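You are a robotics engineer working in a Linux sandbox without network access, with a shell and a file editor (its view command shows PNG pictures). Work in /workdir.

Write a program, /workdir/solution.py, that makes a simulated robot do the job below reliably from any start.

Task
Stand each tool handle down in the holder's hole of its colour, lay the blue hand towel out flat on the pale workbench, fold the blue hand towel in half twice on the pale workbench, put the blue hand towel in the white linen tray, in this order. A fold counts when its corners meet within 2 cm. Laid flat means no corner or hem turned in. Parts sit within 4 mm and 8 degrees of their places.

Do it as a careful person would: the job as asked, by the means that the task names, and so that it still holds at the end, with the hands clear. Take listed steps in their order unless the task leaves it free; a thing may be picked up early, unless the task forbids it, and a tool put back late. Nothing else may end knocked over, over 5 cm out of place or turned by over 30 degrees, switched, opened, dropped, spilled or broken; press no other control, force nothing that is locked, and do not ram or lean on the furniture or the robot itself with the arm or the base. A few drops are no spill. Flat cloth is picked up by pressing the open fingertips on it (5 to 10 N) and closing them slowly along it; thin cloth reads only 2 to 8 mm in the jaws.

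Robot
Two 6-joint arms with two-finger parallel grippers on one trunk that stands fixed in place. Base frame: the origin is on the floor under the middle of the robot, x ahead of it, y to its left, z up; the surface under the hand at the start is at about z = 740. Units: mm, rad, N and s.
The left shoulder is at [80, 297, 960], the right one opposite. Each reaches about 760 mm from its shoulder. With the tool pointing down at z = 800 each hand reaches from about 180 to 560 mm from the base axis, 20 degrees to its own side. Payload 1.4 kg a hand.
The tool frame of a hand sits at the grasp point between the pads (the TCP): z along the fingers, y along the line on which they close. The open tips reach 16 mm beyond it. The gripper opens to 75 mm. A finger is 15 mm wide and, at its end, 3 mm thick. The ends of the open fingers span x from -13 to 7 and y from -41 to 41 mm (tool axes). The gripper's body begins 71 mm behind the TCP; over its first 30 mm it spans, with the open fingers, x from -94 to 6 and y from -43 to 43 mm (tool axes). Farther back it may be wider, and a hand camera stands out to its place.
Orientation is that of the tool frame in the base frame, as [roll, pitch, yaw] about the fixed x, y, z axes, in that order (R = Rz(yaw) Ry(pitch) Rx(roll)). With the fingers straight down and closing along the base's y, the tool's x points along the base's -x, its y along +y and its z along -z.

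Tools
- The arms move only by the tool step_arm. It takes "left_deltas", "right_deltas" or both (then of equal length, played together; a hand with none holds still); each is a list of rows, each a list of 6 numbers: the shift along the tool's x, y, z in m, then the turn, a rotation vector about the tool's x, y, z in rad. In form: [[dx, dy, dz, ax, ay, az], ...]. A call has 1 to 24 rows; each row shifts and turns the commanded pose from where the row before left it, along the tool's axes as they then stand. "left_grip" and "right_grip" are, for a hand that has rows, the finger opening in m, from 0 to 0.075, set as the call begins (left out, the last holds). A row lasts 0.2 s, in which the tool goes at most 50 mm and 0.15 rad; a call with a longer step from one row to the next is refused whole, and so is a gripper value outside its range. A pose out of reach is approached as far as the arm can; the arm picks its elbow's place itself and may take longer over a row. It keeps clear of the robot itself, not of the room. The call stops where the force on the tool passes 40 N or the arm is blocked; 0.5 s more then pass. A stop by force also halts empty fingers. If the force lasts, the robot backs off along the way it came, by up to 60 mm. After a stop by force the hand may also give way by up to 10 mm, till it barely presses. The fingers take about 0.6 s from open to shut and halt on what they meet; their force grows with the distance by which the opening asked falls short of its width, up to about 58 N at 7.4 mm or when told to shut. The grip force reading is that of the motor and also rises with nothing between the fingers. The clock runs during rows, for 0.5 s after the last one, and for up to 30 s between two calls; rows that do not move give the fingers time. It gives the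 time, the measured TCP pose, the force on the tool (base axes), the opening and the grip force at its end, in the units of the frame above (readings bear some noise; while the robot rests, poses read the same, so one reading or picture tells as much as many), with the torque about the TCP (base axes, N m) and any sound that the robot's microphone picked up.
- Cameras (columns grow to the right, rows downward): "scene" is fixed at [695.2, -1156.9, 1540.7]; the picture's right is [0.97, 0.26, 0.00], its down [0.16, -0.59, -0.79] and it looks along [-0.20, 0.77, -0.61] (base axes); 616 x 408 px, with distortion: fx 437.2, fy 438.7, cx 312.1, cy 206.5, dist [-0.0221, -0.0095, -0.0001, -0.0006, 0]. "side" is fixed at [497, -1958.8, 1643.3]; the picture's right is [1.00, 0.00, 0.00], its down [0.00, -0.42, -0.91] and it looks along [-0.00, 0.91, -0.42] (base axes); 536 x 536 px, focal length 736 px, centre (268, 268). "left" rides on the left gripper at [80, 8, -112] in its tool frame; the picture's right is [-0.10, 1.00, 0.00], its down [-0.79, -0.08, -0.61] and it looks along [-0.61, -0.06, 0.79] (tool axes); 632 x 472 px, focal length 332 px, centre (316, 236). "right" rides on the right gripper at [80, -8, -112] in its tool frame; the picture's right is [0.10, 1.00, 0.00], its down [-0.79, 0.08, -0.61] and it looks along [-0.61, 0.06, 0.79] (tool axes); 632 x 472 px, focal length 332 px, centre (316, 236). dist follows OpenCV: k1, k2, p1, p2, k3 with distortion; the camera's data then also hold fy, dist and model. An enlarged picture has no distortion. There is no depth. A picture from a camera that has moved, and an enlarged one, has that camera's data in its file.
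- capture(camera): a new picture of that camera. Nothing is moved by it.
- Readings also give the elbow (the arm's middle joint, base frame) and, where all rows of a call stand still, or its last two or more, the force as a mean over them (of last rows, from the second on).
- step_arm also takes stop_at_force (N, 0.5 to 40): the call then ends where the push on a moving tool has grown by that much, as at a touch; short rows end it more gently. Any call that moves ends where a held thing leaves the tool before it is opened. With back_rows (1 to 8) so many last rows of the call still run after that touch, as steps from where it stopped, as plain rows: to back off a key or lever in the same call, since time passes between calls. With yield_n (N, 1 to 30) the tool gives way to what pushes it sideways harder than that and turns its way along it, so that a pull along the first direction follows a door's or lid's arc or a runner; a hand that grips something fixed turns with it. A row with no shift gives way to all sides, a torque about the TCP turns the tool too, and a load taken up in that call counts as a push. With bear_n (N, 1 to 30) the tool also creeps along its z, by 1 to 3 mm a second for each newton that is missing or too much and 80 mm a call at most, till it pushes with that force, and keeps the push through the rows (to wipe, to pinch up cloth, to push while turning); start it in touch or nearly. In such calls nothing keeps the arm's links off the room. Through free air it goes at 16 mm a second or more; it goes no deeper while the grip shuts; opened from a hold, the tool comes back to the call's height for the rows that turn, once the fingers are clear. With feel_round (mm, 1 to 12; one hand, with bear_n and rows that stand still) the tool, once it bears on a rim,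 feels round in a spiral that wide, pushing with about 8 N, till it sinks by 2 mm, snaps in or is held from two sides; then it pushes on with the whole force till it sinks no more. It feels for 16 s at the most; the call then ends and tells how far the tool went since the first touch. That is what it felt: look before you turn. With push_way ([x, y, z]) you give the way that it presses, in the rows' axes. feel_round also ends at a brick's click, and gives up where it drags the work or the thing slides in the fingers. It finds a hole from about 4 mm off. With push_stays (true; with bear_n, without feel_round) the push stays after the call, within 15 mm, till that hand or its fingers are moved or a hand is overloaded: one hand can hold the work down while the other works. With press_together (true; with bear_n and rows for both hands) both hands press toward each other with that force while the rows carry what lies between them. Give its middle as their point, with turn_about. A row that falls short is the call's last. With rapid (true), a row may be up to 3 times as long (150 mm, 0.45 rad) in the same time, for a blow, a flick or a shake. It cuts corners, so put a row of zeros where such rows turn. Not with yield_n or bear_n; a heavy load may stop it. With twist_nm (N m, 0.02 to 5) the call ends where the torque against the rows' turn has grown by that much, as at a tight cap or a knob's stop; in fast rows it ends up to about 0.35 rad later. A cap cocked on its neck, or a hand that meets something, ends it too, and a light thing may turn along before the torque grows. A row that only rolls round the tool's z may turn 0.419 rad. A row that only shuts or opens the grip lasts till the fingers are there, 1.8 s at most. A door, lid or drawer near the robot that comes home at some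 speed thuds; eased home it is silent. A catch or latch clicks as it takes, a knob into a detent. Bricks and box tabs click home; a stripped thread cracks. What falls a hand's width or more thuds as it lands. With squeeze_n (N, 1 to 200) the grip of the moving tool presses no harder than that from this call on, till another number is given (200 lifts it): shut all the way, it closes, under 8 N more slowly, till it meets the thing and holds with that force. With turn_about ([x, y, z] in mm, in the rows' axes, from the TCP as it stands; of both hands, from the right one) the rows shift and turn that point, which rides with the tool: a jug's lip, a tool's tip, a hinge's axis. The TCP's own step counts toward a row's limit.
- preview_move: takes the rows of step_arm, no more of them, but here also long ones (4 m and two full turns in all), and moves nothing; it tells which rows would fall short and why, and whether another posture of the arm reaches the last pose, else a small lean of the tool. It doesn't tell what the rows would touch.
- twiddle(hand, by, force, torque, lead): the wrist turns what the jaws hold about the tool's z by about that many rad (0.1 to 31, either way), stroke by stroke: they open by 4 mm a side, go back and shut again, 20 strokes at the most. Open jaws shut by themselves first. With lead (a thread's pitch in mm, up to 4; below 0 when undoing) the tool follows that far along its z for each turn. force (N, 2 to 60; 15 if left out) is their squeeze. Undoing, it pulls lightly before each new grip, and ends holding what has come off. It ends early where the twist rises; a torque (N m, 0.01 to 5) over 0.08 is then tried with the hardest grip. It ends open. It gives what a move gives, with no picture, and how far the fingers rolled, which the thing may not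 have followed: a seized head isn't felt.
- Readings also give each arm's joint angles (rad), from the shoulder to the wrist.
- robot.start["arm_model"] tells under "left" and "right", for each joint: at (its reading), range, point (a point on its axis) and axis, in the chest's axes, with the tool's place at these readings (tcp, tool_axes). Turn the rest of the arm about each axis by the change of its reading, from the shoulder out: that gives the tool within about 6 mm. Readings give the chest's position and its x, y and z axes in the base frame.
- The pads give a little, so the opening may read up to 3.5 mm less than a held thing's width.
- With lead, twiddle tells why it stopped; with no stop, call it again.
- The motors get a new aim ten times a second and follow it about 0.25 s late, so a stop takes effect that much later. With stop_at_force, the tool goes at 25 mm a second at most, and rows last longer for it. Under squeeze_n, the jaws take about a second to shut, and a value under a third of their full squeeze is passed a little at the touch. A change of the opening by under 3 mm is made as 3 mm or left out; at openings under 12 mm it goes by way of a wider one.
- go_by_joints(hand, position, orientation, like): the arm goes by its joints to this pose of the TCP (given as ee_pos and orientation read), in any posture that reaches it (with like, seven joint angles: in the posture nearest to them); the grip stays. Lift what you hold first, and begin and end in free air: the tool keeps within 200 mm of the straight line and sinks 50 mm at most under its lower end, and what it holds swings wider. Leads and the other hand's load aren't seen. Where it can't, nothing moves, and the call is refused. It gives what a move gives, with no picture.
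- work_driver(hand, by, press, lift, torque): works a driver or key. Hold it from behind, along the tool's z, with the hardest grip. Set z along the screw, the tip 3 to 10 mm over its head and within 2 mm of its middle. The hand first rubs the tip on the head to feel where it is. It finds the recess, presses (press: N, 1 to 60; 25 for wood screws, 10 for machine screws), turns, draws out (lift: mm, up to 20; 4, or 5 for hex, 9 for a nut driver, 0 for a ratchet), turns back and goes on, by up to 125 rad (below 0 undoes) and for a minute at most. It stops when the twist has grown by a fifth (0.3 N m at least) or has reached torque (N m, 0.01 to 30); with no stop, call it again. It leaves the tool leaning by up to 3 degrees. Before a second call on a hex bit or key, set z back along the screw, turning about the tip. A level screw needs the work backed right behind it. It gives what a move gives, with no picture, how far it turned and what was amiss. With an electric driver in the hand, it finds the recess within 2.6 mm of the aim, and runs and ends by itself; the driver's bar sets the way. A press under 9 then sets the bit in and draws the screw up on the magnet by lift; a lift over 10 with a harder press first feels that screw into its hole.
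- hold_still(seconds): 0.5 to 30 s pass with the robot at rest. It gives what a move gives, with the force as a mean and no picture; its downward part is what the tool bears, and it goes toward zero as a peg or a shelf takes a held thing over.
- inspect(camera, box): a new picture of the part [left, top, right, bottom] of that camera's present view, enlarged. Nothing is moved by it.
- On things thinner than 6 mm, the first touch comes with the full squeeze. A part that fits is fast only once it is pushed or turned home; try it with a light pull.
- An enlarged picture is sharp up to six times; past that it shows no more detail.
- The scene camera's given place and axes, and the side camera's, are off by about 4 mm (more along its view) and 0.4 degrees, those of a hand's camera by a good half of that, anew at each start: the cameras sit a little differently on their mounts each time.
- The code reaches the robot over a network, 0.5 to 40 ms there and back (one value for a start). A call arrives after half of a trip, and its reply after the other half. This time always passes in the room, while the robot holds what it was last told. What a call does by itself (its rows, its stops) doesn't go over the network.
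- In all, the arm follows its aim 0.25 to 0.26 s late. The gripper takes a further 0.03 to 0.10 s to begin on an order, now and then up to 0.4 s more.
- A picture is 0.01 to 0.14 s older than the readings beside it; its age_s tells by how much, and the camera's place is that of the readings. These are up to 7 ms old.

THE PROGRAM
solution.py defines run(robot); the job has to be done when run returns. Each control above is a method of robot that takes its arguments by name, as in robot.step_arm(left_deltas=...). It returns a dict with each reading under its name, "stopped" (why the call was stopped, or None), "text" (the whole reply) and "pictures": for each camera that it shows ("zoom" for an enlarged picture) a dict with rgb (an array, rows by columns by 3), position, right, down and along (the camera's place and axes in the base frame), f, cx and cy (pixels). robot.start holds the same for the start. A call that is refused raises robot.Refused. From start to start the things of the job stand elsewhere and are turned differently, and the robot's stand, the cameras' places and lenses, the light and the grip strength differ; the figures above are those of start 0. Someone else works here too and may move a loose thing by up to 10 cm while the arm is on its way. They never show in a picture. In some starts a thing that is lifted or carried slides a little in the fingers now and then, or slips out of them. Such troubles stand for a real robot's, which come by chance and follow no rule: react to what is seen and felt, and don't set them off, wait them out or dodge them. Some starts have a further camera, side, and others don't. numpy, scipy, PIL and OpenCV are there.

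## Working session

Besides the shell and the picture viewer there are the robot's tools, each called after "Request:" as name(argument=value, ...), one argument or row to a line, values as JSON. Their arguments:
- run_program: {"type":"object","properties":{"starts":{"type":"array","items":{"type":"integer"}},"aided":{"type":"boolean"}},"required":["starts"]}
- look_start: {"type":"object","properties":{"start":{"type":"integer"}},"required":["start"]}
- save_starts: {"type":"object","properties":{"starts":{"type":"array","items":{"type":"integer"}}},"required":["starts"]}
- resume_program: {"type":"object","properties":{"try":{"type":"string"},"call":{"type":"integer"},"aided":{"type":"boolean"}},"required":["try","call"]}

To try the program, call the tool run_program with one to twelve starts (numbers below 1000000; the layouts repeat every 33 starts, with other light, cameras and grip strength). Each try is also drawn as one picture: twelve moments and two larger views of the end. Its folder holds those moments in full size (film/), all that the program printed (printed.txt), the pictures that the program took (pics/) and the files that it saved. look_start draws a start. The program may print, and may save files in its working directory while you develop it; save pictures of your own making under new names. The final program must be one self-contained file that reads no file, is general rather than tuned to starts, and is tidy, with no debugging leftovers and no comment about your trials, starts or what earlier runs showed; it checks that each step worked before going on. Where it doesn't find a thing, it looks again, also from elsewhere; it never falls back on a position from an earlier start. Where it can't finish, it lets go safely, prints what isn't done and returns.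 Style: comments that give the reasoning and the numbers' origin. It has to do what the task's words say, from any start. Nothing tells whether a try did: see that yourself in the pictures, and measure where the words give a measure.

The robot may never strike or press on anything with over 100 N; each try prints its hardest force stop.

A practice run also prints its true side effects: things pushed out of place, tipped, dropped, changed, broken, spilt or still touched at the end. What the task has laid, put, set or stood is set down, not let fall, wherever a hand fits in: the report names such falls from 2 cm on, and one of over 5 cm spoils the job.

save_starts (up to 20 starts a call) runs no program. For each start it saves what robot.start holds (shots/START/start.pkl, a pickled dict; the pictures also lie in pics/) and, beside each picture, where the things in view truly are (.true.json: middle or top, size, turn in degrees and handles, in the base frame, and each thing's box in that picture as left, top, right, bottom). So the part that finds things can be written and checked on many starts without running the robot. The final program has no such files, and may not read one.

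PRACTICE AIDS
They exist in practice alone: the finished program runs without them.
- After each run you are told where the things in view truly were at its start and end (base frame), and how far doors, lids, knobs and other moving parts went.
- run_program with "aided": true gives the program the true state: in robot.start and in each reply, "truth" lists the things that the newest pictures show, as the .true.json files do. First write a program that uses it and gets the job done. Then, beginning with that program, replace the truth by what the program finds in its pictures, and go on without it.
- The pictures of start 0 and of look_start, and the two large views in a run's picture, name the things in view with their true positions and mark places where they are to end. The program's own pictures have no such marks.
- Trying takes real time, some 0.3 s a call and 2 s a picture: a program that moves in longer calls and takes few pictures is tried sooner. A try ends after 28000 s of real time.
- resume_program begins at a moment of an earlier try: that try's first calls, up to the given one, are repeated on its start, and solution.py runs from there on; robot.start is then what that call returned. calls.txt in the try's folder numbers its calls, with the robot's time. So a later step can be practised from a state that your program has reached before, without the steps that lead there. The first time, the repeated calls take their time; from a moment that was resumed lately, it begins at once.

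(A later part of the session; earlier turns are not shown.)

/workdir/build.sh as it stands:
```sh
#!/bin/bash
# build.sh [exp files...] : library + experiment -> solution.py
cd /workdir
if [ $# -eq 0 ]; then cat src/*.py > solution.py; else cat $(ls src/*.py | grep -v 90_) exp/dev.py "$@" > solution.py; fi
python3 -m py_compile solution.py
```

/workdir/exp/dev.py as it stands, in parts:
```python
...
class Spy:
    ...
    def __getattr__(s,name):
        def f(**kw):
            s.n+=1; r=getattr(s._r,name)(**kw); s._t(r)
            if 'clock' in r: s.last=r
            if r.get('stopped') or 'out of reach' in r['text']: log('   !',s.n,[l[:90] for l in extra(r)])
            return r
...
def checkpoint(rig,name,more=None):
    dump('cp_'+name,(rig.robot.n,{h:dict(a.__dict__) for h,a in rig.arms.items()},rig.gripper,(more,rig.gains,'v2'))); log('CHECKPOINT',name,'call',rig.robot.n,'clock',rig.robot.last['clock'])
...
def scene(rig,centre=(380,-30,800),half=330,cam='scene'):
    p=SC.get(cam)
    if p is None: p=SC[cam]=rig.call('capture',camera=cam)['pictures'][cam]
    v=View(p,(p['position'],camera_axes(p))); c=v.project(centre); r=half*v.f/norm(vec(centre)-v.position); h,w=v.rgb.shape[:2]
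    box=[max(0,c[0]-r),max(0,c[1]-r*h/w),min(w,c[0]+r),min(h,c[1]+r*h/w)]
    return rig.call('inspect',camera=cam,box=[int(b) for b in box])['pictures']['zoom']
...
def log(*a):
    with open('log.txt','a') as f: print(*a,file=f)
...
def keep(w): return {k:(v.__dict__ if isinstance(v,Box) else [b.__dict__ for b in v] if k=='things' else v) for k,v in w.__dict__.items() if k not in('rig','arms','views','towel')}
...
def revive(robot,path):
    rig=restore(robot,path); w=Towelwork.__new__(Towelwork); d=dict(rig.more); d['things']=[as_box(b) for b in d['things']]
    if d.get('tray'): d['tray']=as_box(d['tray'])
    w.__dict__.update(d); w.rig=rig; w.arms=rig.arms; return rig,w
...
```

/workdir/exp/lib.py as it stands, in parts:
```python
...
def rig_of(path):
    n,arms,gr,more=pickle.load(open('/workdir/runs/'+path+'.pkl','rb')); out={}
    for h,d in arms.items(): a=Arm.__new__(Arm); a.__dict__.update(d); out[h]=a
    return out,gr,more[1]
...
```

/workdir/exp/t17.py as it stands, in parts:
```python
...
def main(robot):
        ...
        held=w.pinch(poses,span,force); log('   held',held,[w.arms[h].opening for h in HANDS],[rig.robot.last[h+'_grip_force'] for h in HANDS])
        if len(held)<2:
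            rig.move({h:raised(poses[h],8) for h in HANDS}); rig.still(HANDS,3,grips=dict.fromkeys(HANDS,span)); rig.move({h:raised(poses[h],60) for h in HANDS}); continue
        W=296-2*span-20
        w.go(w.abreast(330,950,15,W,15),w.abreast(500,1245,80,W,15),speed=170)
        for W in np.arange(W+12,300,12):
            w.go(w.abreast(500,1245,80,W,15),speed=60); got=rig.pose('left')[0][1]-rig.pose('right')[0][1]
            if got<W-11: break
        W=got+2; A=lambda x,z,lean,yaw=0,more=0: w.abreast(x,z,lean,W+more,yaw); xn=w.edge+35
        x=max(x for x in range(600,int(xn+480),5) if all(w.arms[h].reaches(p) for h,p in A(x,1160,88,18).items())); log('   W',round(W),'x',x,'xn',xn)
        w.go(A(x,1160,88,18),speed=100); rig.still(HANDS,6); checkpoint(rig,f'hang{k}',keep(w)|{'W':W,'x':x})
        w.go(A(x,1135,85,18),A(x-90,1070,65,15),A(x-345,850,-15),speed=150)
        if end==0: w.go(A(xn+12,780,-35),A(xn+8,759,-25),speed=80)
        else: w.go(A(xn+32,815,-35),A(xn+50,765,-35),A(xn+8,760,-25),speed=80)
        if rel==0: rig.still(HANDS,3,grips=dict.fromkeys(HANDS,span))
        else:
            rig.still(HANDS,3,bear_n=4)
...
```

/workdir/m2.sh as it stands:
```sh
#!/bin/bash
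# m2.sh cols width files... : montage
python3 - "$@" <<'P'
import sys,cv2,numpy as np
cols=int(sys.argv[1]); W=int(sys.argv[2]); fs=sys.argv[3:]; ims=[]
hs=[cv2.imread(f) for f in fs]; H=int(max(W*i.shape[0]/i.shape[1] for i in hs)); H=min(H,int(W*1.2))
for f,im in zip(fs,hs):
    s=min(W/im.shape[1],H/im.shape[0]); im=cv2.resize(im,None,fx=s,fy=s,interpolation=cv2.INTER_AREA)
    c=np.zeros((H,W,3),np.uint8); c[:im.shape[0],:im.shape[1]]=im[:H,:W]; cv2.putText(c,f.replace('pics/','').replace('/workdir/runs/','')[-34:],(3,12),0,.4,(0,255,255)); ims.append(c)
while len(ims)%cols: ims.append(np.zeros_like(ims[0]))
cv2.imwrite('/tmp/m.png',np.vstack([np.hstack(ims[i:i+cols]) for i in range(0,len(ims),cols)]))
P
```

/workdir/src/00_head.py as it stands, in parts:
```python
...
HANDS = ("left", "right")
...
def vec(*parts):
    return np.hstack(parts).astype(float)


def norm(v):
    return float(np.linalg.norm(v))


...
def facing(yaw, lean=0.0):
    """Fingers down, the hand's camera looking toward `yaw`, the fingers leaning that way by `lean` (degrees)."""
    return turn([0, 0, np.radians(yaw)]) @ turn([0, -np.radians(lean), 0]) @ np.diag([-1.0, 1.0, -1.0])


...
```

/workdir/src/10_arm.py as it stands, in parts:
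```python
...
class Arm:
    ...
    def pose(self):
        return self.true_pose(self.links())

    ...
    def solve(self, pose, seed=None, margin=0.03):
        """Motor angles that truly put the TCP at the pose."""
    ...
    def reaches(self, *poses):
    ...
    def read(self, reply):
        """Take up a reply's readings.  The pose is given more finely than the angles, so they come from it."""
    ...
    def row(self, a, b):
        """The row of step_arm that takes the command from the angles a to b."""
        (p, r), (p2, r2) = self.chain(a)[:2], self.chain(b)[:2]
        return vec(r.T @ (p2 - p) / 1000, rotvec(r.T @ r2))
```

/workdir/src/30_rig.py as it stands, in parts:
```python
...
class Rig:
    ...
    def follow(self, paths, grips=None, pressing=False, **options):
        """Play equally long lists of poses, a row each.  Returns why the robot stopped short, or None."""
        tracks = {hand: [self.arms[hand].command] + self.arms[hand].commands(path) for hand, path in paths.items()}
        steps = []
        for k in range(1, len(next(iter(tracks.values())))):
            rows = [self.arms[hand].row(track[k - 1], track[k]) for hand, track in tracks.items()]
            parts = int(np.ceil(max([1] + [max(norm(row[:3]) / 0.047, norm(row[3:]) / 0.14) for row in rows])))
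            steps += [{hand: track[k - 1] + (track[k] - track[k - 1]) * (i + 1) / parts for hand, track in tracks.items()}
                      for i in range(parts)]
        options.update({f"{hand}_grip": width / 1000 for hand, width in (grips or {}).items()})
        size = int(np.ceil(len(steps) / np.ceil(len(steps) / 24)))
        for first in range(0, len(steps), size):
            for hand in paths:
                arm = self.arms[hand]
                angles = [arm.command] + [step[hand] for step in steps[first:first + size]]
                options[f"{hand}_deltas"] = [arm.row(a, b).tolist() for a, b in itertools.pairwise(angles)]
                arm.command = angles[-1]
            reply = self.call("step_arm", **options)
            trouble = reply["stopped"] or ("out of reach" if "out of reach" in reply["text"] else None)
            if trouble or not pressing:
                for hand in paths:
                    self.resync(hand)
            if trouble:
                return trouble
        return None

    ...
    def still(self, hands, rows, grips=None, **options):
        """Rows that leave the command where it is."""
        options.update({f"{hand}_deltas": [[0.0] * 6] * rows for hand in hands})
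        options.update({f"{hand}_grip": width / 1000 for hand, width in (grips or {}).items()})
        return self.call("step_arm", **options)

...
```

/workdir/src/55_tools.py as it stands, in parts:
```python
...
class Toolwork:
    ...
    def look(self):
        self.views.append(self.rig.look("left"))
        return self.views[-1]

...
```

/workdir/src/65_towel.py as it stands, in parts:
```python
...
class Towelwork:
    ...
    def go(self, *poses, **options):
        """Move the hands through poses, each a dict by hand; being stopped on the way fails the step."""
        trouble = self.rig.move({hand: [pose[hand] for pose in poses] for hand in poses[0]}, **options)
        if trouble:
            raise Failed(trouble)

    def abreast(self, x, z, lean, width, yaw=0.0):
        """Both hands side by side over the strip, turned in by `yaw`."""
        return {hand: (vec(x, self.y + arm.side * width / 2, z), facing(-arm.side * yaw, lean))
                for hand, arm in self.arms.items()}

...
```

View /tmp/m.png

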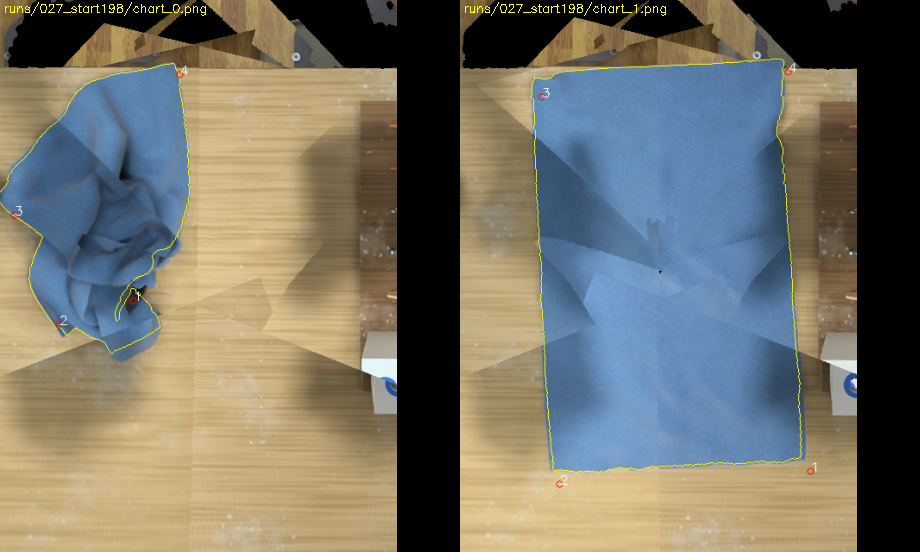

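```bash
cd /workdir; sed -i 's/xn=w.edge+35/xn=w.edge+50/' exp/t17.py; ./build.sh exp/t17.py
```

```text
(no output)
```

Request:
run_program(
  starts=[199,232,266,300,334,372],
  aided=true,
)

```text
start 199: the program ran to its end; ended at 55 s after 35 calls; force stops 0; side effects: none; picture: runs/028_start199/film.png
truly, at the start (base frame, mm): clay tool holder middle [512.0, 290.0, 771.0], turned -90.0 degrees; red round brush middle [252.0, 295.0, 767.0], turned 135.0 degrees; blue flat brush middle [297.0, 296.0, 767.0], turned 135.0 degrees; green loop tool middle [342.0, 293.0, 767.0], turned 134.0 degrees; yellow ball tool middle [387.0, 295.0, 767.0], turned 139.0 degrees; black paddle tool middle [432.0, 294.0, 767.0], turned 137.0 degrees; blue hand towel middle [371.0, -108.0, 757.0], its own corners [[438.0, -85.0, 741.0], [466.0, -171.0, 789.0], [339.0, -223.0, 741.0], [176.0, -31.0, 734.0]], 35% lying open; pale workbench top [532.0, -100.0, 740.0], turned -90.0 degrees; kit tray top [396.0, -505.0, 744.0], turned -87.0 degrees; tool rest middle [342.0, 324.0, 757.0], turned -90.0 degrees; tool board middle [387.0, 290.0, 744.0], turned -90.0 degrees
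truly, at the end (base frame, mm): clay tool holder middle [512.0, 290.0, 771.0], turned -90.0 degrees; red round brush middle [252.0, 295.0, 767.0], turned 135.0 degrees; blue flat brush middle [297.0, 296.0, 767.0], turned 135.0 degrees; green loop tool middle [342.0, 293.0, 767.0], turned 134.0 degrees; yellow ball tool middle [387.0, 295.0, 767.0], turned 139.0 degrees; black paddle tool middle [432.0, 294.0, 767.0], turned 137.0 degrees; blue hand towel middle [371.0, -108.0, 757.0], its own corners [[438.0, -85.0, 741.0], [466.0, -171.0, 789.0], [339.0, -223.0, 741.0], [176.0, -31.0, 734.0]], 35% lying open; pale workbench top [532.0, -100.0, 740.0], turned -90.0 degrees; kit tray top [396.0, -505.0, 744.0], turned -87.0 degrees; tool board middle [387.0, 290.0, 744.0], turned -90.0 degrees; white linen tray middle [396.0, -505.0, 755.0], turned -87.0 degrees; tool rest middle [342.0, 324.0, 757.0], turned -90.0 degrees
calibrated: pictures agree within 1.02 mm
EXC Failed('out of reach') [('main', 1374), ('closer', 1357), ('go', 1165)]

start 232: the program ran to its end; ended at 56 s after 35 calls; force stops 0; side effects: none; picture: runs/028_start232/film.png
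truly, at the start (base frame, mm): clay tool holder middle [512.0, 290.0, 771.0], turned -90.0 degrees; red round brush middle [252.0, 295.0, 767.0], turned 135.0 degrees; blue flat brush middle [297.0, 296.0, 767.0], turned 135.0 degrees; green loop tool middle [342.0, 293.0, 767.0], turned 134.0 degrees; yellow ball tool middle [387.0, 295.0, 767.0], turned 139.0 degrees; black paddle tool middle [432.0, 294.0, 767.0], turned 137.0 degrees; blue hand towel middle [371.0, -108.0, 757.0], its own corners [[438.0, -85.0, 741.0], [466.0, -171.0, 789.0], [339.0, -223.0, 741.0], [176.0, -31.0, 734.0]], 35% lying open; pale workbench top [532.0, -100.0, 740.0], turned -90.0 degrees; kit tray top [396.0, -505.0, 744.0], turned -87.0 degrees; tool rest middle [342.0, 324.0, 757.0], turned -90.0 degrees; tool board middle [387.0, 290.0, 744.0], turned -90.0 degrees
truly, at the end (base frame, mm): clay tool holder middle [512.0, 290.0, 771.0], turned -90.0 degrees; red round brush middle [252.0, 295.0, 767.0], turned 135.0 degrees; blue flat brush middle [297.0, 296.0, 767.0], turned 135.0 degrees; green loop tool middle [342.0, 293.0, 767.0], turned 134.0 degrees; yellow ball tool middle [387.0, 295.0, 767.0], turned 139.0 degrees; black paddle tool middle [432.0, 294.0, 767.0], turned 137.0 degrees; blue hand towel middle [371.0, -108.0, 757.0], its own corners [[438.0, -85.0, 741.0], [466.0, -171.0, 789.0], [339.0, -223.0, 741.0], [176.0, -31.0, 734.0]], 35% lying open; pale workbench top [532.0, -100.0, 740.0], turned -90.0 degrees; kit tray top [396.0, -505.0, 744.0], turned -87.0 degrees; tool board middle [387.0, 290.0, 744.0], turned -90.0 degrees; white linen tray middle [396.0, -505.0, 755.0], turned -87.0 degrees
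calibrated: pictures agree within 1.00 mm
EXC Failed('out of reach') [('main', 1374), ('closer', 1357), ('go', 1165)]

start 266: the program ran to its end; ended at 53 s after 34 calls; force stops 0; side effects: none; picture: runs/028_start266/film.png
truly, at the start (base frame, mm): clay tool holder middle [512.0, 240.0, 771.0], turned -90.0 degrees; red round brush middle [252.0, 245.0, 767.0], turned 135.0 degrees; blue flat brush middle [297.0, 246.0, 767.0], turned 135.0 degrees; green loop tool middle [342.0, 243.0, 767.0], turned 134.0 degrees; yellow ball tool middle [387.0, 245.0, 767.0], turned 139.0 degrees; black paddle tool middle [432.0, 244.0, 767.0], turned 137.0 degrees; blue hand towel middle [371.0, -159.0, 757.0], its own corners [[438.0, -135.0, 741.0], [466.0, -221.0, 789.0], [339.0, -273.0, 741.0], [176.0, -81.0, 734.0]], 35% lying open; pale workbench top [532.0, -150.0, 740.0], turned -90.0 degrees; kit tray top [424.0, -437.0, 744.0], turned -96.0 degrees; tool rest middle [342.0, 274.0, 757.0], turned -90.0 degrees; tool board middle [387.0, 240.0, 744.0], turned -90.0 degrees
truly, at the end (base frame, mm): clay tool holder middle [512.0, 240.0, 771.0], turned -90.0 degrees; red round brush middle [252.0, 245.0, 767.0], turned 135.0 degrees; blue flat brush middle [297.0, 246.0, 767.0], turned 135.0 degrees; green loop tool middle [342.0, 243.0, 767.0], turned 134.0 degrees; yellow ball tool middle [387.0, 245.0, 767.0], turned 139.0 degrees; black paddle tool middle [432.0, 244.0, 767.0], turned 137.0 degrees; blue hand towel middle [371.0, -159.0, 757.0], its own corners [[438.0, -135.0, 741.0], [466.0, -221.0, 789.0], [339.0, -273.0, 741.0], [176.0, -81.0, 734.0]], 35% lying open; pale workbench top [532.0, -150.0, 740.0], turned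 -90.0 degrees; kit tray top [424.0, -437.0, 744.0], turned -96.0 degrees; white linen tray middle [424.0, -437.0, 755.0], turned -96.0 degrees
calibrated: pictures agree within 0.72 mm
EXC Failed('out of reach') [('main', 1374), ('closer', 1357), ('go', 1165)]

start 300: the program ran to its end; ended at 60 s after 38 calls; force stops 0; side effects: none; picture: runs/028_start300/film.png
truly, at the start (base frame, mm): clay tool holder middle [512.0, 290.0, 771.0], turned -90.0 degrees; red round brush middle [252.0, 295.0, 767.0], turned 135.0 degrees; blue flat brush middle [297.0, 296.0, 767.0], turned 135.0 degrees; green loop tool middle [342.0, 293.0, 767.0], turned 134.0 degrees; yellow ball tool middle [387.0, 295.0, 767.0], turned 139.0 degrees; black paddle tool middle [432.0, 294.0, 767.0], turned 137.0 degrees; blue hand towel middle [371.0, -109.0, 757.0], its own corners [[438.0, -85.0, 741.0], [466.0, -171.0, 789.0], [339.0, -223.0, 741.0], [176.0, -31.0, 734.0]], 35% lying open; pale workbench top [532.0, -100.0, 740.0], turned -90.0 degrees; kit tray top [418.0, -390.0, 744.0], turned -84.0 degrees; tool rest middle [342.0, 324.0, 757.0], turned -90.0 degrees; tool board middle [387.0, 290.0, 744.0], turned -90.0 degrees
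truly, at the end (base frame, mm): clay tool holder middle [512.0, 290.0, 771.0], turned -90.0 degrees; red round brush middle [252.0, 295.0, 767.0], turned 135.0 degrees; blue flat brush middle [297.0, 296.0, 767.0], turned 135.0 degrees; green loop tool middle [342.0, 293.0, 767.0], turned 134.0 degrees; yellow ball tool middle [387.0, 295.0, 767.0], turned 139.0 degrees; black paddle tool middle [432.0, 294.0, 767.0], turned 137.0 degrees; blue hand towel middle [371.0, -109.0, 757.0], its own corners [[438.0, -85.0, 741.0], [466.0, -171.0, 789.0], [339.0, -223.0, 741.0], [176.0, -31.0, 734.0]], 35% lying open; pale workbench top [532.0, -100.0, 740.0], turned -90.0 degrees; kit tray top [418.0, -390.0, 744.0], turned -84.0 degrees; white linen tray middle [418.0, -390.0, 755.0], turned -84.0 degrees; tool board middle [387.0, 290.0, 744.0], turned -90.0 degrees; tool rest middle [342.0, 324.0, 757.0], turned -90.0 degrees
calibrated: pictures agree within 1.12 mm
EXC TypeError("'NoneType' object is not subscriptable") [('main', 1378), ('pinch', 1196), ('above', 1194), ('raised', 85)]

start 334: the program ran to its end; ended at 61 s after 38 calls; force stops 0; side effects: none; picture: runs/028_start334/film.png
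truly, at the start (base frame, mm): clay tool holder middle [512.0, 290.0, 771.0], turned -90.0 degrees; red round brush middle [252.0, 295.0, 767.0], turned 135.0 degrees; blue flat brush middle [297.0, 296.0, 767.0], turned 135.0 degrees; green loop tool middle [342.0, 293.0, 767.0], turned 134.0 degrees; yellow ball tool middle [387.0, 295.0, 767.0], turned 139.0 degrees; black paddle tool middle [432.0, 294.0, 767.0], turned 137.0 degrees; blue hand towel middle [371.0, -108.0, 757.0], its own corners [[438.0, -85.0, 741.0], [466.0, -171.0, 789.0], [339.0, -223.0, 741.0], [176.0, -31.0, 734.0]], 35% lying open; pale workbench top [532.0, -100.0, 740.0], turned -90.0 degrees; kit tray top [397.0, -487.0, 744.0], turned -81.0 degrees; tool rest middle [342.0, 324.0, 757.0], turned -90.0 degrees; tool board middle [387.0, 290.0, 744.0], turned -90.0 degrees
truly, at the end (base frame, mm): clay tool holder middle [512.0, 290.0, 771.0], turned -90.0 degrees; red round brush middle [252.0, 295.0, 767.0], turned 135.0 degrees; blue flat brush middle [297.0, 296.0, 767.0], turned 135.0 degrees; green loop tool middle [342.0, 293.0, 767.0], turned 134.0 degrees; yellow ball tool middle [387.0, 295.0, 767.0], turned 139.0 degrees; black paddle tool middle [432.0, 294.0, 767.0], turned 137.0 degrees; blue hand towel middle [371.0, -108.0, 757.0], its own corners [[438.0, -85.0, 741.0], [466.0, -171.0, 789.0], [339.0, -223.0, 741.0], [176.0, -31.0, 734.0]], 35% lying open; pale workbench top [532.0, -100.0, 740.0], turned -90.0 degrees; kit tray top [397.0, -487.0, 744.0], turned -81.0 degrees; white linen tray middle [397.0, -487.0, 755.0], turned -81.0 degrees; tool board middle [387.0, 290.0, 744.0], turned -90.0 degrees; tool rest middle [342.0, 324.0, 757.0], turned -90.0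 degrees
calibrated: pictures agree within 0.87 mm
EXC TypeError("'NoneType' object is not subscriptable") [('main', 1378), ('pinch', 1196), ('above', 1194), ('raised', 85)]

start 372: the program ran to its end; ended at 209 s after 146 calls; force stops 0; side effects: none; picture: runs/028_start372/film.png
truly, at the start (base frame, mm): clay tool holder middle [562.0, 240.0, 771.0], turned -90.0 degrees; red round brush middle [302.0, 245.0, 767.0], turned 135.0 degrees; blue flat brush middle [347.0, 246.0, 767.0], turned 135.0 degrees; green loop tool middle [392.0, 243.0, 767.0], turned 134.0 degrees; yellow ball tool middle [437.0, 245.0, 767.0], turned 139.0 degrees; black paddle tool middle [482.0, 244.0, 767.0], turned 137.0 degrees; blue hand towel middle [421.0, -158.0, 757.0], its own corners [[488.0, -135.0, 741.0], [516.0, -221.0, 789.0], [389.0, -272.0, 741.0], [226.0, -81.0, 734.0]], 35% lying open; pale workbench top [582.0, -150.0, 740.0], turned -90.0 degrees; kit tray top [427.0, -484.0, 744.0], turned -83.0 degrees; tool rest middle [392.0, 274.0, 757.0], turned -90.0 degrees; tool board middle [437.0, 240.0, 744.0], turned -90.0 degrees
truly, at the end (base frame, mm): clay tool holder middle [562.0, 240.0, 771.0], turned -90.0 degrees; red round brush middle [302.0, 245.0, 767.0], turned 135.0 degrees; blue flat brush middle [347.0, 246.0, 767.0], turned 135.0 degrees; green loop tool middle [392.0, 243.0, 767.0], turned 134.0 degrees; yellow ball tool middle [437.0, 245.0, 767.0], turned 139.0 degrees; black paddle tool middle [482.0, 244.0, 767.0], turned 137.0 degrees; blue hand towel middle [461.0, -56.0, 745.0], its own corners [[635.0, 55.0, 742.0], [699.0, -154.0, 741.0], [255.0, -214.0, 741.0], [259.0, 72.0, 741.0]], 85% lying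 open; pale workbench top [582.0, -150.0, 740.0], turned -90.0 degrees; kit tray top [427.0, -484.0, 744.0], turned -83.0 degrees; tool board middle [437.0, 240.0, 744.0], turned -90.0 degrees; tool rest middle [392.0, 274.0, 757.0], turned -90.0 degrees; white linen tray middle [427.0, -484.0, 755.0], turned -83.0 degrees
calibrated: pictures agree within 1.20 mm
```

```bash
cd /workdir; for d in runs/028*; do echo $d; grep -v CHECK $d/log.txt | cut -c1-170; done; ./m2.sh 6 310 $(for k in 1 2 3; do ls runs/028*/chart_$k.png; done)
```

```text
runs/028_start199
variant 36 7 0 1
   0 33 open 0.35 top 802.0 rect [ 335.1 -104.8] 5 [296.6 187.7] stray 60 area 48283.0 edges [102, 145, 252, 268]
   ! 35 ['left hand out of reach, approached as far as the arm can: row 4 (row 4: the arm would meet']
runs/028_start232
variant 36 10 1 1
   0 33 open 0.35 top 802.0 rect [ 338.4 -101.1] -11 [309.3 150.1] stray 56 area 48176.0 edges [102, 145, 252, 268]
   ! 35 ['left hand out of reach, approached as far as the arm can: row 5 (row 5: the arm would meet']
runs/028_start266
variant 44 7 1 0
   0 33 open 0.35 top 802.0 rect [ 330.  -154.6] -11 [309.9 149.6] stray 56 area 47729.0 edges [102, 145, 252, 268]
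   ! 34 ['left hand out of reach, approached as far as the arm can: row 10 (row 10: the arm would me']
runs/028_start300
variant 44 10 0 1
   0 33 open 0.35 top 802.0 rect [ 334.7 -112.1] 5 [290.  189.9] stray 59 area 47795.0 edges [102, 145, 252, 268]
runs/028_start334
variant 36 7 1 2
   0 33 open 0.35 top 802.0 rect [ 332.1 -103.8] -11 [310.4 149.7] stray 55 area 47864.0 edges [102, 145, 252, 268]
runs/028_start372
variant 40 7 0 2
   0 33 open 0.35 top 802.0 rect [ 382.8 -158.2] 6 [292.3 190.4] stray 58 area 48355.0 edges [102, 145, 251, 268]
   held ['left', 'right'] [1.9, 2.4] [54.9, 55.0]
   W 233 x 735 xn 275.0
   1 69 open 0.91 top 765.0 rect [455.7 -55.8] 5 [451.8 284.7] stray 27 area 127737.0 edges [224, 450, 289, 414]
   held ['left', 'right'] [1.9, 2.4] [54.8, 54.4]
   W 247 x 735 xn 275.0
   2 106 open 0.9 top 768.0 rect [453.6 -52.2] 8 [446.5 283.6] stray 23 area 124504.0 edges [287, 449, 286, 403]
   held ['left', 'right'] [1.9, 2.3] [54.9, 55.1]
   W 246 x 735 xn 275.0
   3 146 open 0.85 top 768.0 rect [452.3 -60.3] 9 [442.3 270.4] stray 30 area 117103.0 edges [219, 448, 286, 376]
699.3986196517944
```

View /tmp/m.png

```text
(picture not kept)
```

```bash
cd /workdir; cat > /tmp/a.py <<'E'
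exec(open('/workdir/exp/lib.py').read())
for f in ['027_start198/cp_hang0']+[f'028_start372/cp_hang{k}' for k in range(3)]+['025_start67/cp_hang','025_start133/cp_hang','025_start199/cp_hang']:
    arms,_,_=rig_of(f); print(f,[a.pose[0] for a in arms.values()],[np.round(a.q[2],2) for a in arms.values()],[np.degrees(a.errors[:6]) for a in arms.values()])
E
python3 /tmp/a.py; ls runs/028_start372 runs/028_start372/film | tr '\n' ' '; sed -n '33,36p' runs/028_start199/calls.txt | cut -c1-300
```

```text
027_start198/cp_hang0 [array([ 722. ,   47.6, 1175.5]), array([ 725.7, -164.9, 1161.2])] [np.float64(0.43), np.float64(0.69)] [array([ 0.5, -0.1,  0. ,  5. , -0.6,  4.4]), array([ 0.6,  0.1, -0.2,  1. ,  2.8, -1.5])]
028_start372/cp_hang0 [array([ 733.7,   58.7, 1169.6]), array([ 735.2, -170.6, 1165.7])] [np.float64(0.42), np.float64(0.52)] [array([-0.1,  0.4,  0.2,  3.1, -1.6, -1.4]), array([-0. ,  0.2,  0.1, -2.5, -0.1, -1.2])]
028_start372/cp_hang1 [array([ 734.4,   65.3, 1168.8]), array([ 736.1, -176.6, 1166.9])] [np.float64(0.5), np.float64(0.54)] [array([-0.1,  0.4,  0.2,  3.1, -1.6, -1.4]), array([-0. ,  0.2,  0.1, -2.5, -0.1, -1.2])]
028_start372/cp_hang2 [array([ 732.8,   64.6, 1172.3]), array([ 735.8, -177.6, 1167. ])] [np.float64(0.49), np.float64(0.52)] [array([-0.1,  0.4,  0.2,  3.1, -1.6, -1.4]), array([-0. ,  0.2,  0.1, -2.5, -0.1, -1.2])]
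025_start67/cp_hang [array([ 689.8,  113.8, 1157.1]), array([ 691.5, -150.7, 1157.6])] [np.float64(1.02), np.float64(1.16)] [array([ 0.1,  0.4, -0.4, -1. ,  0.8, -0.5]), array([ 0. ,  0.1,  0. ,  0.9, -0.5, -1.1])]
025_start133/cp_hang [array([ 687.9,  107.7, 1159.6]), array([ 687.8, -138. , 1161.2])] [np.float64(1.02), np.float64(1.15)] [array([ 0.1,  0.4, -0.5, -0.7,  0.6, -0.7]), array([ 0. ,  0.3,  0.1,  0.6, -0.6, -1.1])]
025_start199/cp_hang [array([ 688. ,  109.8, 1159.1]), array([ 690.5, -139.4, 1161.3])] [np.float64(1.03), np.float64(1.15)] [array([ 0. ,  0.1, -0.5, -0.8,  0.8, -0.6]), array([ 0. ,  0.1,  0.4,  0.5, -0.7, -1.3])]
runs/028_start372: calls.txt chart_0.png chart_1.png chart_2.png chart_3.png cp_cal.pkl cp_hang0.pkl cp_hang1.pkl cp_hang2.pkl cp_p0.pkl cp_p1.pkl cp_p2.pkl cp_p3.pkl film film.png log.txt pics printed.txt solution.py views_0.pkl views_1.pkl views_2.pkl views_3.pkl views_cal.pkl  runs/028_start372/film: 00_0s.png 01_13s.png 02_52s.png 03_63s.png 04_77s.png 05_88s.png 06_110s.png 07_126s.png 08_142s.png 09_159s.png 10_191s.png 11_209s.png 33 48.5 s capture
34 53.7 s step_arm
35 55.1 s step_arm
```

View /workdir/runs/028_start372/film.png

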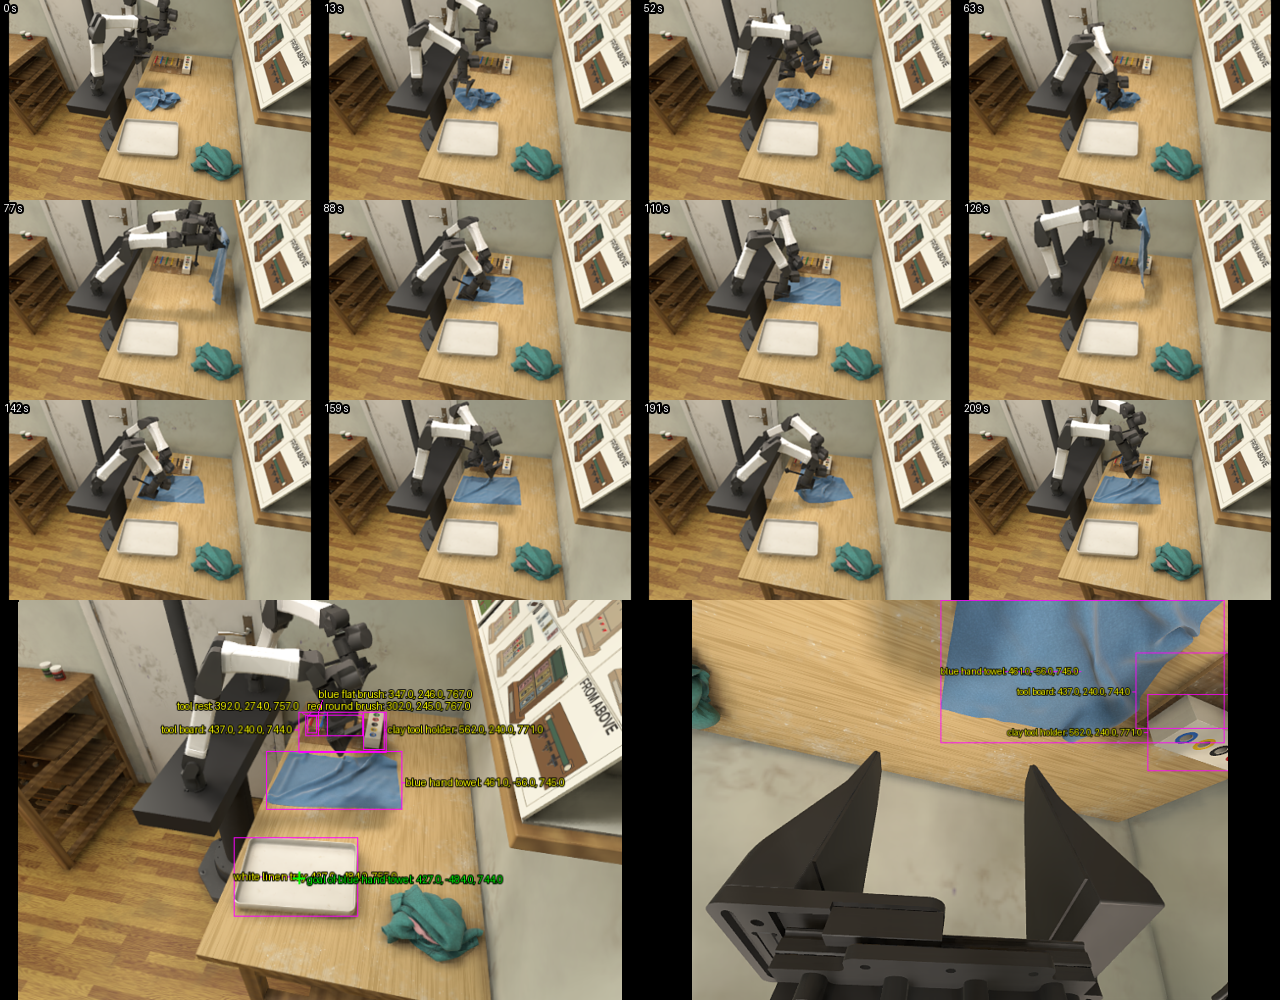

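```bash
cd /workdir; sed -i 's/\[l\[:90\] for l in extra(r)\]/[l[-170:] for l in extra(r)]/' exp/dev.py; cat >> exp/dev.py <<'E'
def corners(rig,msg,cam=None):
    if cam: scene(rig,(550,-50,950),420,cam)
    else: rig.look('left')
    t=rig.robot.truth['blue hand towel']; log('  ',rig.robot.n,msg,[rig.pose(h)[0].round().tolist() for h in HANDS],[[int(v) for v in c] for c in t['own_corners']],t['lies_open'],'top',t['top_z'])
def prev(rig,h,pose):
    a=rig.arms[h]
    try: q=a.solve(pose)
    except OutOfReach: return 'no ik'
    r=rig.robot._r.preview_move(**{h+'_deltas':[a.row(a.command,q).tolist()]}); rig.robot.n+=1; return r['text'][:200]
E
cat > exp/t18.py <<'E'
def main(robot):
    rig,w=revive(robot,'028_start372/cp_hang1'); W=w.W; A=lambda x,z,lean,yaw=15,more=0: w.abreast(x,z,lean,W+more,yaw)
    corners(rig,'start','scene')
    for name,p in (('high',A(600,1240,90)),('slack',A(600,1240,90,more=-25)),('lean110',A(700,1240,110)),('lean65',A(480,1220,65))):
        w.go(p,speed=150); rig.still(HANDS,5); corners(rig,name,'scene')
    w.go(A(600,1240,90)); checkpoint(rig,'high',keep(w))
E
./build.sh exp/t18.py; grep hang1 runs/028_start372/log.txt
```

```text
CHECKPOINT hang1 call 89 clock 134.1
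```

Request:
resume_program(
  try="028_start372",
  call=89,
  aided=true,
)

```text
start 372: the program ran to its end; ended at 148 s after 15 calls; force stops 0; side effects: kit towel is still touched; picture: runs/029_start372/film.png
truly, at the start (base frame, mm): clay tool holder middle [562.0, 240.0, 771.0], turned -90.0 degrees; red round brush middle [302.0, 245.0, 767.0], turned 135.0 degrees; blue flat brush middle [347.0, 246.0, 767.0], turned 135.0 degrees; green loop tool middle [392.0, 243.0, 767.0], turned 134.0 degrees; yellow ball tool middle [437.0, 245.0, 767.0], turned 139.0 degrees; black paddle tool middle [482.0, 244.0, 767.0], turned 137.0 degrees; blue hand towel middle [421.0, -158.0, 757.0], its own corners [[488.0, -135.0, 741.0], [516.0, -221.0, 789.0], [389.0, -272.0, 741.0], [226.0, -81.0, 734.0]], 35% lying open; pale workbench top [582.0, -150.0, 740.0], turned -90.0 degrees; kit tray top [427.0, -484.0, 744.0], turned -83.0 degrees; tool rest middle [392.0, 274.0, 757.0], turned -90.0 degrees; tool board middle [437.0, 240.0, 744.0], turned -90.0 degrees
truly, at the end (base frame, mm): clay tool holder middle [562.0, 240.0, 771.0], turned -90.0 degrees; red round brush middle [302.0, 245.0, 767.0], turned 135.0 degrees; blue flat brush middle [347.0, 246.0, 767.0], turned 135.0 degrees; green loop tool middle [392.0, 243.0, 767.0], turned 134.0 degrees; yellow ball tool middle [437.0, 245.0, 767.0], turned 139.0 degrees; black paddle tool middle [482.0, 244.0, 767.0], turned 137.0 degrees; blue hand towel middle [635.0, -37.0, 1095.0], its own corners [[593.0, 101.0, 881.0], [686.0, -151.0, 864.0], [626.0, -172.0, 1249.0], [619.0, 71.0, 1227.0]], 12% lying open; pale workbench top [582.0, -150.0, 740.0], turned -90.0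 degrees; kit tray top [427.0, -484.0, 744.0], turned -83.0 degrees
```

```bash
cd /workdir; d=$(ls -d runs/* | tail -1); cat $d/log.txt; ./m2.sh 3 560 $(ls $d/pics/*zoom.png | tail -5)
```

```text
   91 start [[734.0, 65.0, 1169.0], [736.0, -177.0, 1167.0]] [[685, 103, 820], [775, -144, 782], [766, -172, 1172], [750, 70, 1158]] 0.08 top 1213.0
   94 high [[603.0, 68.0, 1227.0], [606.0, -175.0, 1226.0]] [[567, 117, 876], [649, -145, 840], [637, -170, 1231], [624, 66, 1216]] 0.09 top 1271.0
   97 slack [[601.0, 61.0, 1242.0], [603.0, -169.0, 1233.0]] [[543, 101, 895], [642, -132, 847], [634, -167, 1238], [622, 63, 1232]] 0.1 top 1286.0
   100 lean110 [[700.0, 65.0, 1239.0], [698.0, -175.0, 1236.0]] [[673, 83, 892], [742, -146, 860], [723, -177, 1250], [723, 64, 1237]] 0.09 top 1286.0
   103 lean65 [[485.0, 66.0, 1218.0], [478.0, -178.0, 1225.0]] [[510, 115, 854], [512, -159, 823], [511, -172, 1215], [507, 66, 1196]] 0.08 top 1251.0
CHECKPOINT high call 104 clock 147.6
```

View /tmp/m.png

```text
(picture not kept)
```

```bash
cd /workdir; python3 - <<'E'
s=open('src/30_rig.py').read()
s=s.replace("""        steps = []
""","""        steps, scale = [], 3 if options.get("rapid") else 1
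""").replace("""            parts = int(np.ceil(max([1] + [max(norm(row[:3]) / 0.047, norm(row[3:]) / 0.14) for row in rows])))""","""            parts = int(np.ceil(max([1] + [max(norm(row[:3]) / 0.047, norm(row[3:]) / 0.14) / scale for row in rows])))""")
open('src/30_rig.py','w').write(s)
E
cat > exp/t18.py <<'E'
def main(robot):
    rig,w=revive(robot,'029_start372/cp_high'); W=w.W-4; A=lambda x,z,lean,yaw=15,more=0: w.abreast(x,z,lean,W+more,yaw)
    for name,lean,rows in (('V1',70,[(-135,1200),(-90,1190),(-45,1178),(0,1165),(0,1120),(-15,1076),(-45,1040)]),
                      ('V2',70,[(-230,1200),(-160,1192),(-70,1180),(0,1165),(0,1100),(-20,1030),(-60,990)]),
                      ('V3',60,[(-230,1190),(-160,1185),(-70,1178),(0,1165),(0,1140),(0,1050),(-30,990)]),
                      ('V4',60,[(-230,1190),(-115,1180),(0,1165),(0,1150),(0,1060),(-30,990)])):
        xe=max(x for x in range(450,750,5) if all(w.arms[h].reaches(p) for h,p in A(x+12,1165,lean).items())); log(name,'xe',xe)
        w.go(A(xe+rows[0][0],rows[0][1],lean),speed=120); rig.still(HANDS,8); corners(rig,'hang')
        P=[A(xe+dx,z,lean-(0 if z>1100 else (1100-z)/5)) for dx,z in rows[1:]]
        log(rig.follow({h:[p[h] for p in P] for h in HANDS},rapid=True),rig.robot.last['clock']); corners(rig,'landed','scene')
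        w.go(A(390,850,-10,0),A(285,780,-35,0),speed=150); corners(rig,'laid','scene')
        w.go(A(340,950,15),speed=170)
    log(prev(rig,'left',(vec(215,-31,860),facing(5,-15))))
E
./build.sh exp/t18.py
```

```text
(no output)
```

Request:
resume_program(
  try="029_start372",
  call=104,
  aided=true,
)

```text
start 372: the program ran to its end; ended at 198 s after 34 calls; force stops 0; side effects: kit towel is still touched; picture: runs/030_start372/film.png
truly, at the start (base frame, mm): clay tool holder middle [562.0, 240.0, 771.0], turned -90.0 degrees; red round brush middle [302.0, 245.0, 767.0], turned 135.0 degrees; blue flat brush middle [347.0, 246.0, 767.0], turned 135.0 degrees; green loop tool middle [392.0, 243.0, 767.0], turned 134.0 degrees; yellow ball tool middle [437.0, 245.0, 767.0], turned 139.0 degrees; black paddle tool middle [482.0, 244.0, 767.0], turned 137.0 degrees; blue hand towel middle [421.0, -158.0, 757.0], its own corners [[488.0, -135.0, 741.0], [516.0, -221.0, 789.0], [389.0, -272.0, 741.0], [226.0, -81.0, 734.0]], 35% lying open; pale workbench top [582.0, -150.0, 740.0], turned -90.0 degrees; kit tray top [427.0, -484.0, 744.0], turned -83.0 degrees; tool rest middle [392.0, 274.0, 757.0], turned -90.0 degrees; tool board middle [437.0, 240.0, 744.0], turned -90.0 degrees
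truly, at the end (base frame, mm): clay tool holder middle [562.0, 240.0, 771.0], turned -90.0 degrees; red round brush middle [302.0, 245.0, 767.0], turned 135.0 degrees; blue flat brush middle [347.0, 246.0, 767.0], turned 135.0 degrees; green loop tool middle [392.0, 243.0, 767.0], turned 134.0 degrees; yellow ball tool middle [437.0, 245.0, 767.0], turned 139.0 degrees; black paddle tool middle [482.0, 244.0, 767.0], turned 137.0 degrees; blue hand towel middle [487.0, -39.0, 812.0], its own corners [[655.0, 124.0, 741.0], [667.0, -170.0, 741.0], [358.0, -169.0, 917.0], [343.0, 75.0, 915.0]], 69% lying open; pale workbench top [582.0, -150.0, 740.0], turned -90.0 degrees; kit tray top [427.0, -484.0, 744.0], turned -83.0 degrees; tool board middle [437.0, 240.0, 744.0], turned -90.0 degrees; tool rest middle [392.0, 274.0, 757.0], turned -90.0 degrees; white linen tray middle [427.0, -484.0, 755.0], turned -83.0 degrees
```

```bash
cd /workdir; d=$(ls -d runs/* | tail -1); cat $d/log.txt; ./m2.sh 4 450 $(ls $d/pics/*zoom.png | tail -8)
```

```text
V1 xe 635
   107 hang [[501.0, 69.0, 1203.0], [502.0, -175.0, 1199.0]] [[529, 131, 843], [548, -140, 802], [535, -169, 1193], [522, 71, 1184]] 0.08 top 1239.0
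None 153.4
   110 landed [[591.0, 69.0, 1040.0], [586.0, -177.0, 1037.0]] [[721, 141, 741], [691, -139, 741], [619, -170, 1025], [615, 71, 1018]] 0.24 top 1072.0
   112 laid [[288.0, 59.0, 780.0], [282.0, -173.0, 781.0]] [[707, 130, 741], [667, -155, 741], [275, -180, 753], [272, 71, 758]] 0.87 top 772.0
V2 xe 635
   116 hang [[402.0, 64.0, 1203.0], [406.0, -175.0, 1201.0]] [[406, 142, 842], [429, -141, 799], [440, -169, 1194], [421, 72, 1184]] 0.09 top 1236.0
None 166.7
   118 landed [[579.0, 65.0, 995.0], [585.0, -175.0, 997.0]] [[723, 132, 743], [701, -161, 741], [618, -171, 980], [600, 73, 971]] 0.32 top 1020.0
   120 laid [[286.0, 60.0, 780.0], [284.0, -174.0, 784.0]] [[696, 110, 741], [681, -180, 741], [276, -179, 756], [270, 72, 759]] 0.89 top 775.0
V3 xe 575
   124 hang [[339.0, 65.0, 1194.0], [342.0, -174.0, 1191.0]] [[360, 150, 833], [366, -141, 783], [376, -169, 1178], [362, 73, 1171]] 0.09 top 1221.0
None 179.5
   126 landed [[546.0, 62.0, 998.0], [548.0, -173.0, 993.0]] [[712, 135, 745], [669, -156, 741], [577, -169, 971], [563, 73, 973]] 0.33 top 1019.0
   128 laid [[281.0, 59.0, 779.0], [276.0, -174.0, 776.0]] [[685, 118, 741], [663, -173, 742], [269, -180, 747], [267, 72, 758]] 0.87 top 766.0
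V4 xe 575
   132 hang [[341.0, 64.0, 1194.0], [343.0, -172.0, 1193.0]] [[362, 148, 832], [367, -143, 786], [377, -166, 1180], [364, 72, 1171]] 0.1 top 1222.0
None 192.2
   134 landed [[547.0, 56.0, 997.0], [545.0, -172.0, 996.0]] [[685, 127, 747], [681, -168, 741], [575, -169, 973], [565, 68, 972]] 0.36 top 1018.0
   136 laid [[277.0, 60.0, 780.0], [283.0, -171.0, 779.0]] [[679, 124, 741], [676, -170, 741], [277, -178, 750], [262, 73, 758]] 0.88 top 769.0
every row is in reach
```

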